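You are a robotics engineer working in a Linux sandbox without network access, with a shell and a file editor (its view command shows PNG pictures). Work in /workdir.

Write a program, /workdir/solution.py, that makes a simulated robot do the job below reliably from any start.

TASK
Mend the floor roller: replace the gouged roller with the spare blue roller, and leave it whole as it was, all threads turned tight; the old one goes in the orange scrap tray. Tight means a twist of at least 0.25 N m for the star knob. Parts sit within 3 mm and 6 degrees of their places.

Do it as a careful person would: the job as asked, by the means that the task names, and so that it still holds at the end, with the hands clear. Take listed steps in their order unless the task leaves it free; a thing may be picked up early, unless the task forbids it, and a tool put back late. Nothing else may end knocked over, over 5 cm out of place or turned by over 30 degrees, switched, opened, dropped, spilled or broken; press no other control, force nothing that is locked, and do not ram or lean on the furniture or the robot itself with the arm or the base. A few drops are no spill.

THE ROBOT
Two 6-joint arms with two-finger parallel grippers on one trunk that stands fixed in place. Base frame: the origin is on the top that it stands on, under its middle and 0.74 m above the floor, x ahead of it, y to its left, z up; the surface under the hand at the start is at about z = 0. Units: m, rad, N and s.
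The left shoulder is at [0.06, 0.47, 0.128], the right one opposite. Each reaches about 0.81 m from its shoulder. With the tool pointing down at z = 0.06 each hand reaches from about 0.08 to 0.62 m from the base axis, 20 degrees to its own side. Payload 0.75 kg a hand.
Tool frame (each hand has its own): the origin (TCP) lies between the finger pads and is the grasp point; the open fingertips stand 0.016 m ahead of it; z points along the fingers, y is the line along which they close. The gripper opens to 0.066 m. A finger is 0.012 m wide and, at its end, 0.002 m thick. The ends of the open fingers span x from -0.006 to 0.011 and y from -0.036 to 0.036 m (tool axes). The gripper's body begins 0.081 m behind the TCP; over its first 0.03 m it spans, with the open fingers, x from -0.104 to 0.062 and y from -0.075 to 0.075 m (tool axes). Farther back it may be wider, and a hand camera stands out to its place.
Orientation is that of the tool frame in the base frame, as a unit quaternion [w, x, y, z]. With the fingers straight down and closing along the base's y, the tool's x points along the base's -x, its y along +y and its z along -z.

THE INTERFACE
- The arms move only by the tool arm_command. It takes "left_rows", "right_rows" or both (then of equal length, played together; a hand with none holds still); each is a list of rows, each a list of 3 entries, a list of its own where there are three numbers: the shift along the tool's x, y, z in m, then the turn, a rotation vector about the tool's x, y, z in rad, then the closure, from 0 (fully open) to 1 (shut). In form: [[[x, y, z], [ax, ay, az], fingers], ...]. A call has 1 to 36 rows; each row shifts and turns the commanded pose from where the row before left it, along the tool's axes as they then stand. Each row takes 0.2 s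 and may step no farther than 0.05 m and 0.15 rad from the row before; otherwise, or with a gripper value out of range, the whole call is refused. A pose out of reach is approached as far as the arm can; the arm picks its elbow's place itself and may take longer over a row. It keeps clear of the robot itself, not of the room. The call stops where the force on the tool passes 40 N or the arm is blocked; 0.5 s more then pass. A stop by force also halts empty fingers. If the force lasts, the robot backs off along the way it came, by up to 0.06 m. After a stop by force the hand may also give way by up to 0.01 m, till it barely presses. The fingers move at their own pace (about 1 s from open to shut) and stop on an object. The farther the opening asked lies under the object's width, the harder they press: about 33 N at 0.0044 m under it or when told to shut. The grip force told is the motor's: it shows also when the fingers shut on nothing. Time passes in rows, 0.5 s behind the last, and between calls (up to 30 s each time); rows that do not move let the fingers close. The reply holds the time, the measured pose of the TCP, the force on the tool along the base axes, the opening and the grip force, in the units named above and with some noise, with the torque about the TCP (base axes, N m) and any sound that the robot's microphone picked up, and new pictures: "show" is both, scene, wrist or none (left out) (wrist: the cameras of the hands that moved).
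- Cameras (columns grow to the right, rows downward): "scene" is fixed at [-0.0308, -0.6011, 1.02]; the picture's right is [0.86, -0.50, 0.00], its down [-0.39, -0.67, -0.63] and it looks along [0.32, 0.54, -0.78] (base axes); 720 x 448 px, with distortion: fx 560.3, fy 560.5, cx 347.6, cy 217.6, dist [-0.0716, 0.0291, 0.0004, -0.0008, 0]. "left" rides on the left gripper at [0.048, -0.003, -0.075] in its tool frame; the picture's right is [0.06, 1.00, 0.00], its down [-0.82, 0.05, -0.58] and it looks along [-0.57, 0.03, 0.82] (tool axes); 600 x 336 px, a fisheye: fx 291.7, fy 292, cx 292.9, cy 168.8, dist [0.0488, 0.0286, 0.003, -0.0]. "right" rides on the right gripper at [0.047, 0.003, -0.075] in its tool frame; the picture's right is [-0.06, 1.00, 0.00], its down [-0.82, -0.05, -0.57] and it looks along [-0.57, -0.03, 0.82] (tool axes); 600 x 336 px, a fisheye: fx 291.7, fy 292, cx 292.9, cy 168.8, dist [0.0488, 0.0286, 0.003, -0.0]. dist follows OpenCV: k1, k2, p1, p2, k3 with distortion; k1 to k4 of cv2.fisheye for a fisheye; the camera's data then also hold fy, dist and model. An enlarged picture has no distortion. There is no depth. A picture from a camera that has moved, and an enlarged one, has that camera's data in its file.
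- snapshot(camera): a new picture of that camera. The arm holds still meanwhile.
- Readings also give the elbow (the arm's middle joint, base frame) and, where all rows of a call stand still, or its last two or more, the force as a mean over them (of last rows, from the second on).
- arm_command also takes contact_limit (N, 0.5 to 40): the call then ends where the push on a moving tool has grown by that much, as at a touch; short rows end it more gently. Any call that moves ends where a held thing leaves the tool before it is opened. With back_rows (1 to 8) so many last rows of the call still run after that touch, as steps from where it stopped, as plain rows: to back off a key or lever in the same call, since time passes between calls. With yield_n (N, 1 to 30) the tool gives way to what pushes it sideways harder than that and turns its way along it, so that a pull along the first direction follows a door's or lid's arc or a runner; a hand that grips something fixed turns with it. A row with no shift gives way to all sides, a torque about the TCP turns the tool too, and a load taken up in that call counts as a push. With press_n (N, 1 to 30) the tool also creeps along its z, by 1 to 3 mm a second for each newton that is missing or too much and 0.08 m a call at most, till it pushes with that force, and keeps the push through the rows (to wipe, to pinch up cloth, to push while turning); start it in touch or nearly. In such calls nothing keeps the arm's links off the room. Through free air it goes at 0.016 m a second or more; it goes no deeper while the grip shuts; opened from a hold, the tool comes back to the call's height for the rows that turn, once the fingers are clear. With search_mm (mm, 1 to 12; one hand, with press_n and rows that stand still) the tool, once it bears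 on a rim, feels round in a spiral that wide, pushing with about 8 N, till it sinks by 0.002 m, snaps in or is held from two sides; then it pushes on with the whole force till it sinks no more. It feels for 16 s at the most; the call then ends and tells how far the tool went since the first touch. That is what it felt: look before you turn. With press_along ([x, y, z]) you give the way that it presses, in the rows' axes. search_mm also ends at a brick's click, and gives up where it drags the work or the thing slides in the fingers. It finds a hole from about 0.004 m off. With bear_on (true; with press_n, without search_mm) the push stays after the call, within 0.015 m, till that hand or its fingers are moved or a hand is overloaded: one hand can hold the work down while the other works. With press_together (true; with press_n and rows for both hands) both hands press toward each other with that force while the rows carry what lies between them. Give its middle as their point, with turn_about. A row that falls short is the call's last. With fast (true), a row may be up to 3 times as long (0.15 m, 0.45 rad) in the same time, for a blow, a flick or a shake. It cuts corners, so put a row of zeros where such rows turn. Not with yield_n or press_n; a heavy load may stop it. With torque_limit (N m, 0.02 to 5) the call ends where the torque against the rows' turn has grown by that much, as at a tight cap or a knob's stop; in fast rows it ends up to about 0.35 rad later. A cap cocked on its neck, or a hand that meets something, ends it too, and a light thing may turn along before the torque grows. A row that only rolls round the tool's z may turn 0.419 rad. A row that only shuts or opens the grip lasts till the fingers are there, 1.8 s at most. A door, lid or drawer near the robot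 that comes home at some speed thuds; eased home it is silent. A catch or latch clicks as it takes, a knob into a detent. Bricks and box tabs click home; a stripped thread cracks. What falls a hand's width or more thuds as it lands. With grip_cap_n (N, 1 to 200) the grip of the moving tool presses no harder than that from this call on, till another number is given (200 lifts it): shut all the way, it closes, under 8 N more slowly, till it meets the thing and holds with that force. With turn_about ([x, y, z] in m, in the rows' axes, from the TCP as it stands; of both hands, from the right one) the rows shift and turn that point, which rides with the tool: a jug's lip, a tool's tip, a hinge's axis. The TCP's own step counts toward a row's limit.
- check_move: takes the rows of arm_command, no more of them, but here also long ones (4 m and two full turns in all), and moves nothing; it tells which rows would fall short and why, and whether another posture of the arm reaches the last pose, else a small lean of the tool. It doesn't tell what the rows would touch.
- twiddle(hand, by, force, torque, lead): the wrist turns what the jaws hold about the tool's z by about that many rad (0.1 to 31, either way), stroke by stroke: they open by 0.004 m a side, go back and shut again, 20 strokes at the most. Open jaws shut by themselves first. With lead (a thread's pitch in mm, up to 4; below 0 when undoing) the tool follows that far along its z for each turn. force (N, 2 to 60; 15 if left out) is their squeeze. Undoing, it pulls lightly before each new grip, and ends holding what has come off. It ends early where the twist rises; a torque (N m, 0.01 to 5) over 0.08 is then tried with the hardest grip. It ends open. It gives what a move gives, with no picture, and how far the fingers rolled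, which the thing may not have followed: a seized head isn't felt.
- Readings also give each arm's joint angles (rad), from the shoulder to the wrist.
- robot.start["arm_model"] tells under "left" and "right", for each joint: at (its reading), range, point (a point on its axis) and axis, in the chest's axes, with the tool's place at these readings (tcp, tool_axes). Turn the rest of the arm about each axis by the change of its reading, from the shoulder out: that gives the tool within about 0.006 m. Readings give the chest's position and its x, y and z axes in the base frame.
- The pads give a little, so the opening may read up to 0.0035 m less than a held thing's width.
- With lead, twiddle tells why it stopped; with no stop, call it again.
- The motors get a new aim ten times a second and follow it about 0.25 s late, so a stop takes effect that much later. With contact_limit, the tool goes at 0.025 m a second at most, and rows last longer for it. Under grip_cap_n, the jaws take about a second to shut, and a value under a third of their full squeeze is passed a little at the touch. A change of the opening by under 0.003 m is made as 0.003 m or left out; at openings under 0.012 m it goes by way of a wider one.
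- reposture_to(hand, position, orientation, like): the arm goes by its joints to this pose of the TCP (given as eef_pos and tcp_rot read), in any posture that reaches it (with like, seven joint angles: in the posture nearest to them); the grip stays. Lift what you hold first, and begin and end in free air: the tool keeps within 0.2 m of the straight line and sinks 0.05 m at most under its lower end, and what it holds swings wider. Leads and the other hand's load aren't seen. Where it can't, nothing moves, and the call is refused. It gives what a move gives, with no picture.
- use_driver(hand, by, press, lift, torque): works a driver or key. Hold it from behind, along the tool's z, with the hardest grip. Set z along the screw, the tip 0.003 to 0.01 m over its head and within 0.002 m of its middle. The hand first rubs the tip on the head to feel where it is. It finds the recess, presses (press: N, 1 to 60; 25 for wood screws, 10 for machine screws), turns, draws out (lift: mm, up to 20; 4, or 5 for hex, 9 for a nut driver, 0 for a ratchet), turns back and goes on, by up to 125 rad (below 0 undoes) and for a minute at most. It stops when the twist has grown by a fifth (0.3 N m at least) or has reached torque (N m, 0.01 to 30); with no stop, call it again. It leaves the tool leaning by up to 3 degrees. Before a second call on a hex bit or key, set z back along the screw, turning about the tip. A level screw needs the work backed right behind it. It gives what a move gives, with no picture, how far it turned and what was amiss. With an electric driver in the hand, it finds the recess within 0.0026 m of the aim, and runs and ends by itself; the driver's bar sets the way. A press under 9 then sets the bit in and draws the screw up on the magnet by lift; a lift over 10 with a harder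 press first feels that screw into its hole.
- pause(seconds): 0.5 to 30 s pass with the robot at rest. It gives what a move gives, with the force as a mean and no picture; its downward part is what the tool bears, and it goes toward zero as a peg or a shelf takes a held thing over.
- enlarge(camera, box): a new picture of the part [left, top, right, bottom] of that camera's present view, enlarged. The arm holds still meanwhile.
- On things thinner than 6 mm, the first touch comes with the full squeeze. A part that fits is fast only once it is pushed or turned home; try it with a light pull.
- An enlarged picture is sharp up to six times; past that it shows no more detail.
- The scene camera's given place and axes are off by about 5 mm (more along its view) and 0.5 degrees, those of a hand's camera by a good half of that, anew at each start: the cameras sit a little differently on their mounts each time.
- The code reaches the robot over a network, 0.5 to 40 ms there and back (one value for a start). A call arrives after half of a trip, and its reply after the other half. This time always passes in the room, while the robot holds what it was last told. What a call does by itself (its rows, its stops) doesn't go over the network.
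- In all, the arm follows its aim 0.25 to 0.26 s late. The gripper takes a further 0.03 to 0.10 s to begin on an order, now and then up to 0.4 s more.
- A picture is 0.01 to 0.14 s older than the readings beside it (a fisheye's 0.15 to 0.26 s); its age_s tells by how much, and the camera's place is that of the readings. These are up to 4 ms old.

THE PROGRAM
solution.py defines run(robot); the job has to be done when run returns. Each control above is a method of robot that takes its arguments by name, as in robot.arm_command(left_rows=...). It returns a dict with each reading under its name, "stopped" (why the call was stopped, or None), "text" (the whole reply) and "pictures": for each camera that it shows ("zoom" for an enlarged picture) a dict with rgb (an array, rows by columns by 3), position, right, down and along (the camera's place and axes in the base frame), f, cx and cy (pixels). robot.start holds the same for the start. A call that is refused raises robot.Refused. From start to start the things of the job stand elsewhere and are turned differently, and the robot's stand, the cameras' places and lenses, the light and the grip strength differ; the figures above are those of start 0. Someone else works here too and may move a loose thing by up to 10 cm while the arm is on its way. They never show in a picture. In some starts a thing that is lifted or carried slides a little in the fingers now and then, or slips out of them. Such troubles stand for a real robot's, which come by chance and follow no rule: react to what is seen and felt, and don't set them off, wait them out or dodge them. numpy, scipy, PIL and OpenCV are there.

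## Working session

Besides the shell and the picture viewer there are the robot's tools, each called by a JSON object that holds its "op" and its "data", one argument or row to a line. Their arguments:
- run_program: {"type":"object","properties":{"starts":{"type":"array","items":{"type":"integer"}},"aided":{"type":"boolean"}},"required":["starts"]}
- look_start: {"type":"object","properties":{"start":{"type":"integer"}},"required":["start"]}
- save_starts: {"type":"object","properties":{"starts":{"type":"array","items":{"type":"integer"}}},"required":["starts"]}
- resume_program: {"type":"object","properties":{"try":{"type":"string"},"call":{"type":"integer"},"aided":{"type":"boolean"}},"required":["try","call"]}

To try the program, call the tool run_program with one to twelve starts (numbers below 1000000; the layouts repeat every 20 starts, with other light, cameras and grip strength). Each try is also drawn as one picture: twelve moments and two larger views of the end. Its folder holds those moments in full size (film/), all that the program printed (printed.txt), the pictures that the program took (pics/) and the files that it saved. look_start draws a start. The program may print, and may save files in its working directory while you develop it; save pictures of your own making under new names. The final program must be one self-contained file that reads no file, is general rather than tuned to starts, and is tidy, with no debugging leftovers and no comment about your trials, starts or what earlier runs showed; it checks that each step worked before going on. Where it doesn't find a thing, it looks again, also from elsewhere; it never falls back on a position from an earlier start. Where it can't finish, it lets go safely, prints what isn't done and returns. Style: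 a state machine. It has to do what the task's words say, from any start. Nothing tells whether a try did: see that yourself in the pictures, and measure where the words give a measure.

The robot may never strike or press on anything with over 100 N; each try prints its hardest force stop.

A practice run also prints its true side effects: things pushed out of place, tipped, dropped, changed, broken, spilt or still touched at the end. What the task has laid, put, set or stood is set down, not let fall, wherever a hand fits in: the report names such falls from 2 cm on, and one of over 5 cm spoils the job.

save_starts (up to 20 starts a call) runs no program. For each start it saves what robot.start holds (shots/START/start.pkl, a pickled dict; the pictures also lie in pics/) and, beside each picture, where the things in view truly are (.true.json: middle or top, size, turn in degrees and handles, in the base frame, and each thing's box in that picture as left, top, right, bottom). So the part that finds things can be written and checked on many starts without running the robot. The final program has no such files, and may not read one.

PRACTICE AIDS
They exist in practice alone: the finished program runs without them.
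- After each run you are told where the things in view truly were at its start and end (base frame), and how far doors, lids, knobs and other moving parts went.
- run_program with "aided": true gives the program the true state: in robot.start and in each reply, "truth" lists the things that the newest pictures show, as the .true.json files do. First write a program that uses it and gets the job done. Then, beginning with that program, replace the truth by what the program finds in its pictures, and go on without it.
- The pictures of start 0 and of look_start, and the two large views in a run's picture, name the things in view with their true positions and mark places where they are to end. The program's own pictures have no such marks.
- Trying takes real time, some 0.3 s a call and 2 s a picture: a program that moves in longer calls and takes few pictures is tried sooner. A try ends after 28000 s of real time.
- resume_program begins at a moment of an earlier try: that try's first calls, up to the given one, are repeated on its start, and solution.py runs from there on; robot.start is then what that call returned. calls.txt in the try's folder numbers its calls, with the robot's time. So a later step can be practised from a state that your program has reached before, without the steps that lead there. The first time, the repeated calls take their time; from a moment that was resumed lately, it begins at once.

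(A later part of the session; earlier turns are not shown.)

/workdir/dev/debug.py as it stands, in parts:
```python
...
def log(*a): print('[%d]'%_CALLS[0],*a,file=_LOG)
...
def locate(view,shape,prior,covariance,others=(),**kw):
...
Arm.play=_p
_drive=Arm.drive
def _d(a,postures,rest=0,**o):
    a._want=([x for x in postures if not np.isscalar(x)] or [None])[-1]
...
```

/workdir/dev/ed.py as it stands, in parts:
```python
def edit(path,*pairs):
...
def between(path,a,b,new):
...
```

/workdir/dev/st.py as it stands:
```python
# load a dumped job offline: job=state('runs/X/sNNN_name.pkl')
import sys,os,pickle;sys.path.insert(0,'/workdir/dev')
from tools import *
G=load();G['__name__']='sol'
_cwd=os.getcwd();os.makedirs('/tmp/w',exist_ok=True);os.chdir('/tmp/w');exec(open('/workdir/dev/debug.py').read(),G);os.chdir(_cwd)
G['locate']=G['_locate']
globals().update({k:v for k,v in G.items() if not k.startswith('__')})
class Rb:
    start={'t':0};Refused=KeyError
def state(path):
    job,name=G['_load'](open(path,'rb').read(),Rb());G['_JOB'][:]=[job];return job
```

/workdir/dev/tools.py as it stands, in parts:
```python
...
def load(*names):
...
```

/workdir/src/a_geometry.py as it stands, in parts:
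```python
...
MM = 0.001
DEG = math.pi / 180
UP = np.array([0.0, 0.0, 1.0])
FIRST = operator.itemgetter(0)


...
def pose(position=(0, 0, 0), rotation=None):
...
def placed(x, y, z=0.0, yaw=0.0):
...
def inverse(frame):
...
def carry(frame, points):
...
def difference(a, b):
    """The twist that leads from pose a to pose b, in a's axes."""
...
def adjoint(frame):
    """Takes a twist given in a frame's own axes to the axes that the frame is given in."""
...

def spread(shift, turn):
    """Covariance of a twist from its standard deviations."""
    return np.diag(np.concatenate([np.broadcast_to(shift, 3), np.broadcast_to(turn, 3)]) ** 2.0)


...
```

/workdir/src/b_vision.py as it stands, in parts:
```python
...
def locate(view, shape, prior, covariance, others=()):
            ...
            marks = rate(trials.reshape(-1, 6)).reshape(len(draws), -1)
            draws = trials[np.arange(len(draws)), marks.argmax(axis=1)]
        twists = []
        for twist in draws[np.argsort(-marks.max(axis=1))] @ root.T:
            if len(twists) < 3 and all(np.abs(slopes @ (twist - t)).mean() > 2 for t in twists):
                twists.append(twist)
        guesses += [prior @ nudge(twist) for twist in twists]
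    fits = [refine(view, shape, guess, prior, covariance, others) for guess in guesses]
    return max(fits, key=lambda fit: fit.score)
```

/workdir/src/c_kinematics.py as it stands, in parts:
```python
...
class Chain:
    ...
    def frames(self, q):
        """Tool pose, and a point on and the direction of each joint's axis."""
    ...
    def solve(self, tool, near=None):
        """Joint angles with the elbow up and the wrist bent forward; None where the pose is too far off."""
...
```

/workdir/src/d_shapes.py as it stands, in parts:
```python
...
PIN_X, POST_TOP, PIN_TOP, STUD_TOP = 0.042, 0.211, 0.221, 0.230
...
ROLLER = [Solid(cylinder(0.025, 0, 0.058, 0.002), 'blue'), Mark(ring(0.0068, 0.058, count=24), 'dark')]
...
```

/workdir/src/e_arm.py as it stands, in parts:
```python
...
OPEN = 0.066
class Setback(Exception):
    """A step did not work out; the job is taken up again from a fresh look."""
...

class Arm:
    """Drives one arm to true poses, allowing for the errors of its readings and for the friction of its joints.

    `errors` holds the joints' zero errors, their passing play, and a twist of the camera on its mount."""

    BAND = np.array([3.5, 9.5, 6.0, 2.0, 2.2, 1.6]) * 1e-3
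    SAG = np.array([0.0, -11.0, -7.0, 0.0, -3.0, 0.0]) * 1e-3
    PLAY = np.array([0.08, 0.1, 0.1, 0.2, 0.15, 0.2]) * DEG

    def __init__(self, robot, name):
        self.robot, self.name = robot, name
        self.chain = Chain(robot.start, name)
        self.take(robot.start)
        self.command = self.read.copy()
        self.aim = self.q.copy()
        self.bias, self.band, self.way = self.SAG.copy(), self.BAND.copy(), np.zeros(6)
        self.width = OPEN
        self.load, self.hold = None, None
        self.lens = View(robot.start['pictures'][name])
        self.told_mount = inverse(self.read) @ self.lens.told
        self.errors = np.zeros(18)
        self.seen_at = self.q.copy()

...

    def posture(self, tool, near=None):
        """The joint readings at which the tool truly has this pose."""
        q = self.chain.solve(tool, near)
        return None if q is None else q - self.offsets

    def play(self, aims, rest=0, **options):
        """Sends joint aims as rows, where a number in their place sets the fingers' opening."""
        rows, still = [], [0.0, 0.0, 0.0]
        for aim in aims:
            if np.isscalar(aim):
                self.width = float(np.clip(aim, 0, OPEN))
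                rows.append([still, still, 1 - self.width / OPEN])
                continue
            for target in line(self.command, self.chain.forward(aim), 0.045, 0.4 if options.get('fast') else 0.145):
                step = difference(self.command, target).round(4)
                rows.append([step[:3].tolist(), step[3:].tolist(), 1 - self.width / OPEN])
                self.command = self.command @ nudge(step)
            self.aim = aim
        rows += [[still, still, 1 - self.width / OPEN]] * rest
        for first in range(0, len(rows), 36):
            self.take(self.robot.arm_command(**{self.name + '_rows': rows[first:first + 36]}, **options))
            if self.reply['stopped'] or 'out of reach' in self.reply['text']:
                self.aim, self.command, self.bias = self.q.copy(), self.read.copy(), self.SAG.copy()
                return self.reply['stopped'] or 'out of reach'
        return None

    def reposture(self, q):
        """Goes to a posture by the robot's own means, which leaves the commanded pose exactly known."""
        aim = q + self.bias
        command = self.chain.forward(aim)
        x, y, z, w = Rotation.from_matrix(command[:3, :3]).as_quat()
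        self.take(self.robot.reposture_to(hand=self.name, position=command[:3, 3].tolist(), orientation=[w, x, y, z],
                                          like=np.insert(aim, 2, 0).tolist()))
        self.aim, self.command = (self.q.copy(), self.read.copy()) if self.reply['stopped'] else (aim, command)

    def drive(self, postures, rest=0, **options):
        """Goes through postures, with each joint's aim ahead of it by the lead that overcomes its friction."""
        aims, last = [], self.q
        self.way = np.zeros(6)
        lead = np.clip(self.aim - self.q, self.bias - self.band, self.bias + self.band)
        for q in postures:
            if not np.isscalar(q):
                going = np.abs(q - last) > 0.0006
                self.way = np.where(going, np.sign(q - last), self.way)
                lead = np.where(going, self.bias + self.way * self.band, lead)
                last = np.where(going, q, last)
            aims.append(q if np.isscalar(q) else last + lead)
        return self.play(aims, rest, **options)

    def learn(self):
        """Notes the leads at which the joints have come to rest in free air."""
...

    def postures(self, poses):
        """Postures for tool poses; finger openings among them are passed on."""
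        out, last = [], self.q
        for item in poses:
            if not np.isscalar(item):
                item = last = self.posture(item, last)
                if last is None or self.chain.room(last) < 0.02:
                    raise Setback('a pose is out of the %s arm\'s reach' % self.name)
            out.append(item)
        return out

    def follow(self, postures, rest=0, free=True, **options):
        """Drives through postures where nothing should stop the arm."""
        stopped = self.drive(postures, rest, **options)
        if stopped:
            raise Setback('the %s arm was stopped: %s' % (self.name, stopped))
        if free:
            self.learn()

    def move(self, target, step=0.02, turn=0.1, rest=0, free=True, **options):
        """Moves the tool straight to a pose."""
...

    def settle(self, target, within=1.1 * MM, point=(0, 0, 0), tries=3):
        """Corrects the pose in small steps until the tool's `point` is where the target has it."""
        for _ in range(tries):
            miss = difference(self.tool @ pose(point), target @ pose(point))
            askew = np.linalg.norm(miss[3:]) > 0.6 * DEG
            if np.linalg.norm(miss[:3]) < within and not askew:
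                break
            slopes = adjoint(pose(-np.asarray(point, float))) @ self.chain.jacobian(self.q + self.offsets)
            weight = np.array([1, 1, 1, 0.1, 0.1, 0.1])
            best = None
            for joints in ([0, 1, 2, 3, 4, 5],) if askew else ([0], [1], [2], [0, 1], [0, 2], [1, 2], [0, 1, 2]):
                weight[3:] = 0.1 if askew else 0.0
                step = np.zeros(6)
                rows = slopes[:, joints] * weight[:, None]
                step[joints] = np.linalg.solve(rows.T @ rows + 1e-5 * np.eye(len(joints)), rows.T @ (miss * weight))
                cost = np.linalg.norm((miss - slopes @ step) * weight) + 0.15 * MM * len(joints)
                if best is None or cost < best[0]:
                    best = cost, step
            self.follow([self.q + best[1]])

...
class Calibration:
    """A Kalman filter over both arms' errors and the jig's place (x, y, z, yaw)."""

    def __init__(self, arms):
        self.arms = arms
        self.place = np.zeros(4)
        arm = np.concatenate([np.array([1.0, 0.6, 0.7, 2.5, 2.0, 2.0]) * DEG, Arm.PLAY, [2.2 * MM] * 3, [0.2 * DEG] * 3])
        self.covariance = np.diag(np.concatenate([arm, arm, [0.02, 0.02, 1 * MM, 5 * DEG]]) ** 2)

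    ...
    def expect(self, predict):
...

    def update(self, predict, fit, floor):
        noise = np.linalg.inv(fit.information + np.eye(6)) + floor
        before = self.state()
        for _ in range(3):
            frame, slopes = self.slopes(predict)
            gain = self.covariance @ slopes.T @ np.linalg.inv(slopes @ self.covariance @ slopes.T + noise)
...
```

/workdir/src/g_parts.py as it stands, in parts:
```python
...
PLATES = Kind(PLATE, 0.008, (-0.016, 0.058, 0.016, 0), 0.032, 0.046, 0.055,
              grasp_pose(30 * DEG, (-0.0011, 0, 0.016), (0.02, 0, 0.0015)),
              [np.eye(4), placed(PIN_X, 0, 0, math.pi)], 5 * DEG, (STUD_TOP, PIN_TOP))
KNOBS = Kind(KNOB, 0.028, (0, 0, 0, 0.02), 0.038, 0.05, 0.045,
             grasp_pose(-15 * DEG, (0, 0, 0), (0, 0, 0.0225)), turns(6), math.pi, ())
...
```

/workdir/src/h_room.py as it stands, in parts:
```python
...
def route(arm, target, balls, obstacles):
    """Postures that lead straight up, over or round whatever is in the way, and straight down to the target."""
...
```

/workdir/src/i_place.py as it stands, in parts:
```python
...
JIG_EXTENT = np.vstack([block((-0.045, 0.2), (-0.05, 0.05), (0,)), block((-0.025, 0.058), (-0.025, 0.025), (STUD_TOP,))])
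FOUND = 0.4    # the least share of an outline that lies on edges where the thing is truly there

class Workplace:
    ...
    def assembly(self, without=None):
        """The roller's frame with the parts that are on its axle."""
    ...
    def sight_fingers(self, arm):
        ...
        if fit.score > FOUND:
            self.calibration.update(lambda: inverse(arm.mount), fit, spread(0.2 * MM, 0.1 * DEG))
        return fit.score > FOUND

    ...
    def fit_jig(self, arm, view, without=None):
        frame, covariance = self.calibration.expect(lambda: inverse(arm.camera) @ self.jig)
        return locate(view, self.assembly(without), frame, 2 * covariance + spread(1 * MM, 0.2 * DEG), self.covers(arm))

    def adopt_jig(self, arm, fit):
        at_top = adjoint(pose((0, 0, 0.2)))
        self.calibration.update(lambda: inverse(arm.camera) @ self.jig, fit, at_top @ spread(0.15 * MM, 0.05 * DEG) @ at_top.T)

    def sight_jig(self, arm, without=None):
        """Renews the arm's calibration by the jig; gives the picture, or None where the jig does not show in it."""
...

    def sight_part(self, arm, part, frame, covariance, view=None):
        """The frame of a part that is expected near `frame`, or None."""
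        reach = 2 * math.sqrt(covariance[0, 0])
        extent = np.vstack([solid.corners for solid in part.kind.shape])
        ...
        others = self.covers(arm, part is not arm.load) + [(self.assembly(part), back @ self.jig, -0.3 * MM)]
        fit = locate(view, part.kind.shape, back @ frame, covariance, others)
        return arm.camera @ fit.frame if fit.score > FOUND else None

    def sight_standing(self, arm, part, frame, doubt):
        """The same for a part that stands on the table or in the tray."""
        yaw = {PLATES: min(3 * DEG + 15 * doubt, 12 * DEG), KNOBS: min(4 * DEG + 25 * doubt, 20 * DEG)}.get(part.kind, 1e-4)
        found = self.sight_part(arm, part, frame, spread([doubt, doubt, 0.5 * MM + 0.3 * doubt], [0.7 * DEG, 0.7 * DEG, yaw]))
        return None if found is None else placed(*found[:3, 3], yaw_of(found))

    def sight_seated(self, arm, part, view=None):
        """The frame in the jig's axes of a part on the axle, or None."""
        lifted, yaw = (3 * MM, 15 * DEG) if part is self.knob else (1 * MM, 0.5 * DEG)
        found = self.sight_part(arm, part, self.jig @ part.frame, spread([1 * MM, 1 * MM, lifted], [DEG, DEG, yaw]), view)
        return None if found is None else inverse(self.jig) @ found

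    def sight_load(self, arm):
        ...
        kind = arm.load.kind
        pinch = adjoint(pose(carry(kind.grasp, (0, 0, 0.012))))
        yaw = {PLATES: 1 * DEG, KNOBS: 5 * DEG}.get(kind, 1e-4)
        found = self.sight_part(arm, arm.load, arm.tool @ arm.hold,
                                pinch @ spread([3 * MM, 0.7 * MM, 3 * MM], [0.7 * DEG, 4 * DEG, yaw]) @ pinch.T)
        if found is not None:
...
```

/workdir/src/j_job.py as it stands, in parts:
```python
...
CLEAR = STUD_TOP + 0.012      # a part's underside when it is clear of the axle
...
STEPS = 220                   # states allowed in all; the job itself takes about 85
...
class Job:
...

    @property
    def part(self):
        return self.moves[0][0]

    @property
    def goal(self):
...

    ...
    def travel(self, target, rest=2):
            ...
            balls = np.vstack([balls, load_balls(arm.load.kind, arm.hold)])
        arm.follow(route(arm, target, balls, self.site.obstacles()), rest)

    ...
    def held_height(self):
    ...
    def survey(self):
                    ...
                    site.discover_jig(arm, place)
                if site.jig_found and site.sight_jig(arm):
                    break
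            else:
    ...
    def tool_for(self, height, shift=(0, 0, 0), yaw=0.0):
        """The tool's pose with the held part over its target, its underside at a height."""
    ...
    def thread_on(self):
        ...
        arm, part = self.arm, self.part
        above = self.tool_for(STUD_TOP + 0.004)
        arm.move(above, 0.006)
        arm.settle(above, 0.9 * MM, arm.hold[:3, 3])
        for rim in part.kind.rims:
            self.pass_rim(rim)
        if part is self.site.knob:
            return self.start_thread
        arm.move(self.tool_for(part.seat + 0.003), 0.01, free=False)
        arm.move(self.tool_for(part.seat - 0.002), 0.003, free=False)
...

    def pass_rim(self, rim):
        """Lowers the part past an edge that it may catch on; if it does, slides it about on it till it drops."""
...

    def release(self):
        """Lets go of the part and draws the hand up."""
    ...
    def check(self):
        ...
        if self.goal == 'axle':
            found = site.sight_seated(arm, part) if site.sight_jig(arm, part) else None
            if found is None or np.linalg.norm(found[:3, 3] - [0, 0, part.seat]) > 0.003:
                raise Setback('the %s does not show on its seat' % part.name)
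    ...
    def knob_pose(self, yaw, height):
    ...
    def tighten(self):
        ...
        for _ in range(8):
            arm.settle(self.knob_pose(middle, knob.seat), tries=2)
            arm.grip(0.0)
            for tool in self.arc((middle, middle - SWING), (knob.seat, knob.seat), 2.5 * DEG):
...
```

```bash
cd /workdir && cat > /tmp/e.py <<'EOF'
import sys;sys.path.insert(0,'/workdir/dev')
from ed import *
edit('src/e_arm.py',
('''class Arm:
    """Drives''','''class Friction:
    """The lead that each joint's aim needs, against the joint's sag and past its friction. Both grow with the
    weight that the joint bears; a Kalman filter for each joint refines the figures."""

    # For each joint, in mrad: sag, sag by the arm's lever, sag by a roller's lever, friction, friction by the lever.
    USUAL = np.array([[0.0, 0, 0, 3.0, 0], [1.8, -53, -10, 4.3, 22], [-0.6, -26, -15, -1.0, 34],
                      [0.0, -35, -21, 2.6, 0], [-1.0, -18, -20, 3.6, 0], [0.0, 0, 0, 2.8, 0]])
    DOUBT = np.array([2.5, 6, 6, 1.2, 4])
    SHARES = np.array([[0, 0, 0], [0.25, 0.55, 0.2], [0, 0.75, 0.25], [0, 0, 1], [0, 0, 1], [0, 0, 0]])

    def __init__(self, chain):
        self.chain = chain
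        self.figures = self.USUAL.copy()
        self.covariance = np.tile(np.diag(self.DOUBT ** 2), (6, 1, 1))

    def terms(self, q, way, laden):
        tool, points, axes = self.chain.frames(q)
        weights = np.array([points[2], points[3], tool[:3, 3]])
        levers = np.cross(weights - points[:, None], axes[:, None]) @ UP
        lever = np.sum(levers * self.SHARES, axis=1)
        return np.column_stack([np.ones(6), lever, laden * levers[:, 2], way, way * np.abs(lever)])

    def lead(self, q, way, laden):
        return np.sum(self.terms(q, np.broadcast_to(way, 6), laden) * self.figures, axis=1) * 1e-3

    def learn(self, q, way, laden, lead):
        surprises = (lead - self.lead(q, way, laden)) * 1e3
        for joint, terms in enumerate(self.terms(q, way, laden)):
            if way[joint]:
                covariance = self.covariance[joint]
                covariance[0, 0] += 0.5
                gain = covariance @ terms / (terms @ covariance @ terms + 2.5 ** 2)
                self.figures[joint] += gain * surprises[joint]
                covariance -= np.outer(gain, terms @ covariance)


class Arm:
    """Drives'''),
('''    BAND = np.array([3.5, 9.5, 6.0, 2.0, 2.2, 1.6]) * 1e-3
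    SAG = np.array([0.0, -11.0, -7.0, 0.0, -3.0, 0.0]) * 1e-3
''',''),
('''        self.bias, self.band, self.way = self.SAG.copy(), self.BAND.copy(), np.zeros(6)
''','''        self.friction, self.way, self.in_step = Friction(self.chain), np.zeros(6), False
'''),
('''    def posture(self, tool, near=None):''','''    @property
    def laden(self):
        return bool(self.load) and self.load.kind.shape is ROLLER

    def posture(self, tool, near=None):'''),
('''        rows += [[still, still, 1 - self.width / OPEN]] * rest
''','''        rows += [[still, still, 1 - self.width / OPEN]] * rest
        self.in_step &= not options.get('fast')
'''),
("self.aim, self.command, self.bias = self.q.copy(), self.read.copy(), self.SAG.copy()","self.aim, self.command, self.in_step = self.q.copy(), self.read.copy(), False"),
("        aim = q + self.bias\n","        aim = q + self.friction.lead(q, 0, self.laden)\n"),
('''        self.aim, self.command = (self.q.copy(), self.read.copy()) if self.reply['stopped'] else (aim, command)
''','''        self.in_step = not self.reply['stopped']
        self.aim, self.command = (aim, command) if self.in_step else (self.q.copy(), self.read.copy())

    def get_in_step(self):
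        """Stops and fast rows leave the commanded pose unsure; this settles it anew where the arm stands."""
        with contextlib.suppress(self.robot.Refused):
            self.reposture(self.q)
'''))
between('src/e_arm.py','    def drive(','    def postures(','''    def drive(self, postures, rest=0, **options):
        """Goes through postures, with each joint's aim ahead of it by the lead that overcomes its friction."""
        aims, last, lead = [], self.q, self.aim - self.q
        self.way = np.zeros(6)
        for q in postures:
            if not np.isscalar(q):
                going = np.abs(q - last) > 0.0006
                self.way = np.where(going, np.sign(q - last), self.way)
                last = np.where(going, q, last)
                back, forth = (self.friction.lead(last, way, self.laden) for way in (-1, 1))
                lead = np.where(going, np.where(self.way > 0, forth, back), np.clip(lead, back, forth))
            aims.append(q if np.isscalar(q) else last + lead)
        return self.play(aims, rest, **options)

''')
edit('src/e_arm.py',('''        if free:
            self.learn()
''','''        if free and self.in_step:
            self.friction.learn(self.q, self.way, self.laden, self.aim - self.q)
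'''),
('''        """Drives through postures where nothing should stop the arm."""''','''        """Drives through postures where nothing should stop the arm; in `free` air, it learns the joints' friction."""'''),
("""    def update(self, predict, fit, floor):
        noise = np.linalg.inv(fit.information + np.eye(6)) + floor
        before = self.state()
""","""    def update(self, arm, predict, fit, floor):
        \"\"\"Takes a fit in; where that belies what was known, the arm's joints are doubted anew.\"\"\"
        noise = np.linalg.inv(fit.information + np.eye(6)) + floor
        before, joints = self.state(), np.arange(6) + 18 * self.arms.index(arm)
        frame, slopes = self.slopes(predict)
        surprise = difference(frame, fit.frame)
        for share in (0.03, 0.1, 0.3, 1):
            if surprise @ np.linalg.solve(slopes @ self.covariance @ slopes.T + noise, surprise) > 40:
                self.covariance[joints, joints] += (share * self.ZERO_ERRORS) ** 2
"""),
('''    def __init__(self, arms):
        self.arms = arms''','''    ZERO_ERRORS = np.array([1.0, 0.6, 0.7, 2.5, 2.0, 2.0]) * DEG

    def __init__(self, arms):
        self.arms = arms'''),
("np.concatenate([np.array([1.0, 0.6, 0.7, 2.5, 2.0, 2.0]) * DEG, Arm.PLAY,","np.concatenate([self.ZERO_ERRORS, Arm.PLAY,"))

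edit('src/i_place.py',
("self.calibration.update(lambda: inverse(arm.mount), fit,","self.calibration.update(arm, lambda: inverse(arm.mount), fit,"),
("""        at_top = adjoint(pose((0, 0, 0.2)))
        self.calibration.update(lambda: inverse(arm.camera) @ self.jig, fit, at_top @ spread(0.15 * MM, 0.05 * DEG) @ at_top.T)
""","""        self.calibration.update(arm, lambda: inverse(arm.camera) @ self.jig, fit,
                                spread(0.15 * MM, 0.05 * DEG, (0, 0, 0.2)))
"""),
("""        frame, covariance = self.calibration.expect(lambda: inverse(arm.camera) @ self.jig)
        return locate(view, self.assembly(without), frame, 2 * covariance + spread(1 * MM, 0.2 * DEG), self.covers(arm))
""","""        \"\"\"Seeks the jig where it is expected, and then leaning about its top, which a fit may match alone.\"\"\"
        shape, covers = self.assembly(without), self.covers(arm)
        frame, covariance = self.calibration.expect(lambda: inverse(arm.camera) @ self.jig)
        fit = locate(view, shape, frame, 2 * covariance + spread(1 * MM, 0.2 * DEG), covers)
        if fit.score < 0.7:
            other = locate(view, shape, fit.frame, spread(3 * MM, 3 * DEG, (0, 0, 0.2)), covers)
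            return other if other.score > fit.score + 0.04 else fit
        return fit
"""),
("""    def sight_part(self, arm, part, frame, covariance, view=None):
        \"\"\"The frame of a part that is expected near `frame`, or None.\"\"\"
""","""    def sight_part(self, arm, part, frame, covariance, view=None, yaws=(0,)):
        \"\"\"The frame of a part that is expected near `frame`, turned by one of the yaws; or None.\"\"\"
"""),
("""        fit = locate(view, part.kind.shape, back @ frame, covariance, others)
""","""        fit = max((locate(view, part.kind.shape, back @ frame @ placed(0, 0, 0, yaw), covariance, others) for yaw in yaws),
                  key=SCORE)
"""),
("""        lifted, yaw = (3 * MM, 15 * DEG) if part is self.knob else (1 * MM, 0.5 * DEG)
        found = self.sight_part(arm, part, self.jig @ part.frame, spread([1 * MM, 1 * MM, lifted], [DEG, DEG, yaw]), view)
""","""        lifted, yaw, yaws = (2 * MM, 7 * DEG, KNOB_YAWS) if part is self.knob else (1 * MM, 0.5 * DEG, (0,))
        found = self.sight_part(arm, part, self.jig @ part.frame, spread([1 * MM, 1 * MM, lifted], [DEG, DEG, yaw]), view, yaws)
"""),
("""        yaw = {PLATES: min(3 * DEG + 15 * doubt, 12 * DEG), KNOBS: min(4 * DEG + 25 * doubt, 20 * DEG)}.get(part.kind, 1e-4)
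        found = self.sight_part(arm, part, frame, spread([doubt, doubt, 0.5 * MM + 0.3 * doubt], [0.7 * DEG, 0.7 * DEG, yaw]))
""","""        yaw = {PLATES: min(3 * DEG + 15 * doubt, 12 * DEG), KNOBS: 7 * DEG}.get(part.kind, 1e-4)
        found = self.sight_part(arm, part, frame, spread([doubt, doubt, 0.5 * MM + 0.3 * doubt], [0.7 * DEG, 0.7 * DEG, yaw]),
                                yaws=KNOB_YAWS if part is self.knob else (0,))
"""),
("""        pinch = adjoint(pose(carry(kind.grasp, (0, 0, 0.012))))
""","""        pinch = carry(kind.grasp, (0, 0, 0.012))
"""),
("pinch @ spread([3 * MM, 0.7 * MM, 3 * MM], [0.7 * DEG, 4 * DEG, yaw]) @ pinch.T)","spread([3 * MM, 0.7 * MM, 3 * MM], [0.7 * DEG, 4 * DEG, yaw], pinch))"),
("FOUND = 0.4 ","KNOB_YAWS = (0, -20 * DEG, 20 * DEG)\nFOUND = 0.4 "))
edit('src/a_geometry.py',
('''def spread(shift, turn):
    """Covariance of a twist from its standard deviations."""
    return np.diag(np.concatenate([np.broadcast_to(shift, 3), np.broadcast_to(turn, 3)]) ** 2.0)
''','''def spread(shift, turn, about=(0, 0, 0)):
    """Covariance of a twist from the standard deviations of its shift and of its turn about a point."""
    root = adjoint(pose(about)) * np.concatenate([np.broadcast_to(shift, 3), np.broadcast_to(turn, 3)])
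    return root @ root.T
'''),("FIRST = operator.itemgetter(0)\n","FIRST, SCORE = operator.itemgetter(0), operator.attrgetter('score')\n"))
edit('src/b_vision.py',("key=lambda fit: fit.score","key=SCORE"))

edit('src/j_job.py',
("""        arm.follow(route(arm, target""","""        arm.get_in_step()
        arm.follow(route(arm, target"""),
("if site.jig_found and site.sight_jig(arm):","if site.jig_found and site.sight_jig(arm) and site.sight_jig(arm):"),
("""            arm.settle(self.knob_pose(middle, knob.seat), tries=2)
""","""            arm.get_in_step()
            arm.settle(self.knob_pose(middle, knob.seat), tries=2)
"""),
("""        above = self.tool_for(STUD_TOP + 0.004)
        arm.move(above, 0.006)
        arm.settle(above, 0.9 * MM, arm.hold[:3, 3])
        for rim in part.kind.rims:
            self.pass_rim(rim)
        if part is self.site.knob:
            return self.start_thread
""","""        arm.settle(self.tool_for(CLEAR - 0.002), 2 * MM, arm.hold[:3, 3], 2)
        self.hover(STUD_TOP + 0.004)
        if part is self.site.knob:
            return self.start_thread
        for rim in part.kind.rims:
            self.pass_rim(rim)
"""),
("""            found = site.sight_seated(arm, part) if site.sight_jig(arm, part) else None
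""","""            found = site.sight_seated(arm, part) if site.sight_jig(arm) else None
"""))
between('src/j_job.py','    def pass_rim(','    def release(','''    def hover(self, height, shift=(0, 0, 0), yaw=0.0):
        """Holds the part exactly over the axle, or a given bit off it."""
        arm, tool, free = self.arm, self.tool_for(height, shift, yaw), height > STUD_TOP
        arm.move(tool, 0.004, free=free)
        arm.settle(tool, 0.8 * MM, arm.hold[:3, 3], free=free)

    def pass_rim(self, rim):
        """Lowers the part past an edge that it may catch on; where it does, tries again a little to each side."""
        for attempt, aside in enumerate(1.3 * MM * np.array([(0, 0), (0, 0), (0, 1), (0, -1), (1, 0), (-1, 0)])):
            offset = {'yaw': (aside[0] + aside[1]) / PIN_X} if rim == PIN_TOP else {'shift': (*aside, 0)}
            if attempt or self.held_height() > rim + 0.008:
                self.hover(rim + 0.003, **offset)
            self.arm.move(self.tool_for(rim - 0.006, **offset), 0.003, free=False)
            if self.held_height() < rim - 0.003:
                return
        raise Setback('the %s does not go over the axle' % self.part.name)

''')
edit('src/e_arm.py',("point=(0, 0, 0), tries=3):","point=(0, 0, 0), tries=3, free=True):"),("            self.follow([self.q + best[1]])","            self.follow([self.q + best[1]], free=free)"))
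# dev hooks
edit('dev/debug.py',("_drive=Arm.drive\n","""_FL=open('fric.txt','w',buffering=1)
_learn=Friction.learn
def _l(f,q,way,laden,lead):
    import sys;a=sys._getframe(1).f_locals['self']
    print(f.chain.side,int(laden),_CALLS[0],len(sys._getframe(1).f_locals['postures']),*q.round(4),*way.astype(int),*(lead*1e3).round(2),*((lead-f.lead(q,way,laden))*1e3).round(2),*((a.q-a._want)*1e3).round(2),file=_FL)
    _learn(f,q,way,laden,lead)
Friction.learn=_l
_gis=Arm.get_in_step
def _g(a):
    q,t,l=a.q.copy(),a.reply['t'],a.aim-a.q;was=a.in_step;_gis(a)
    log('   sync',was,'dt %.1f'%(a.reply['t']-t),'moved',((a.q-q)*1e3).round(0),a.reply['stopped'])
Arm.get_in_step=_g
_upd=Calibration.update
def _u(c,arm,predict,fit,floor):
    frame,sl=c.slopes(predict);s=difference(frame,fit.frame)
    log('   chi2 %.0f'%(s@np.linalg.solve(sl@c.covariance@sl.T+np.linalg.inv(fit.information+np.eye(6))+floor,s)));_upd(c,arm,predict,fit,floor)
Calibration.update=_u
_drive=Arm.drive
"""))
EOF
python3 /tmp/e.py; grep -n "\.bias\|\.band\|SAG\|BAND" src/*.py dev/debug.py; dev/mk.sh "job.setbacks>4"
python3 - <<'EOF'
import sys;sys.path.insert(0,'/workdir/dev')
from st import *
job=state('/workdir/runs/017_start60/s147_bring.pkl');a=job.arm
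f=Friction(a.chain);print(a.q,a.aim-a.q,f.terms(a.q,np.ones(6),True),f.lead(a.q,1,True),f.lead(a.q,-1,True),sep='\n')
EOF
```

```text
1981 solution.py
[ 1.4765  0.2966  1.9647 -1.3171  0.4584 -1.4132]
[ 0.0024 -0.034  -0.0134 -0.0107  0.0055  0.0157]
[[ 1.      0.      0.      1.      0.    ]
 [ 1.      0.343   0.5     1.      0.343 ]
 [ 1.      0.2623  0.3553  1.      0.2623]
 [ 1.      0.066   0.066   1.      0.066 ]
 [ 1.     -0.0216 -0.0216  1.      0.0216]
 [ 1.      0.      0.      1.      0.    ]]
[ 0.003  -0.0095 -0.0048 -0.0011  0.0034  0.0028]
[-0.003  -0.0332 -0.0207 -0.0063 -0.0038 -0.0028]
```

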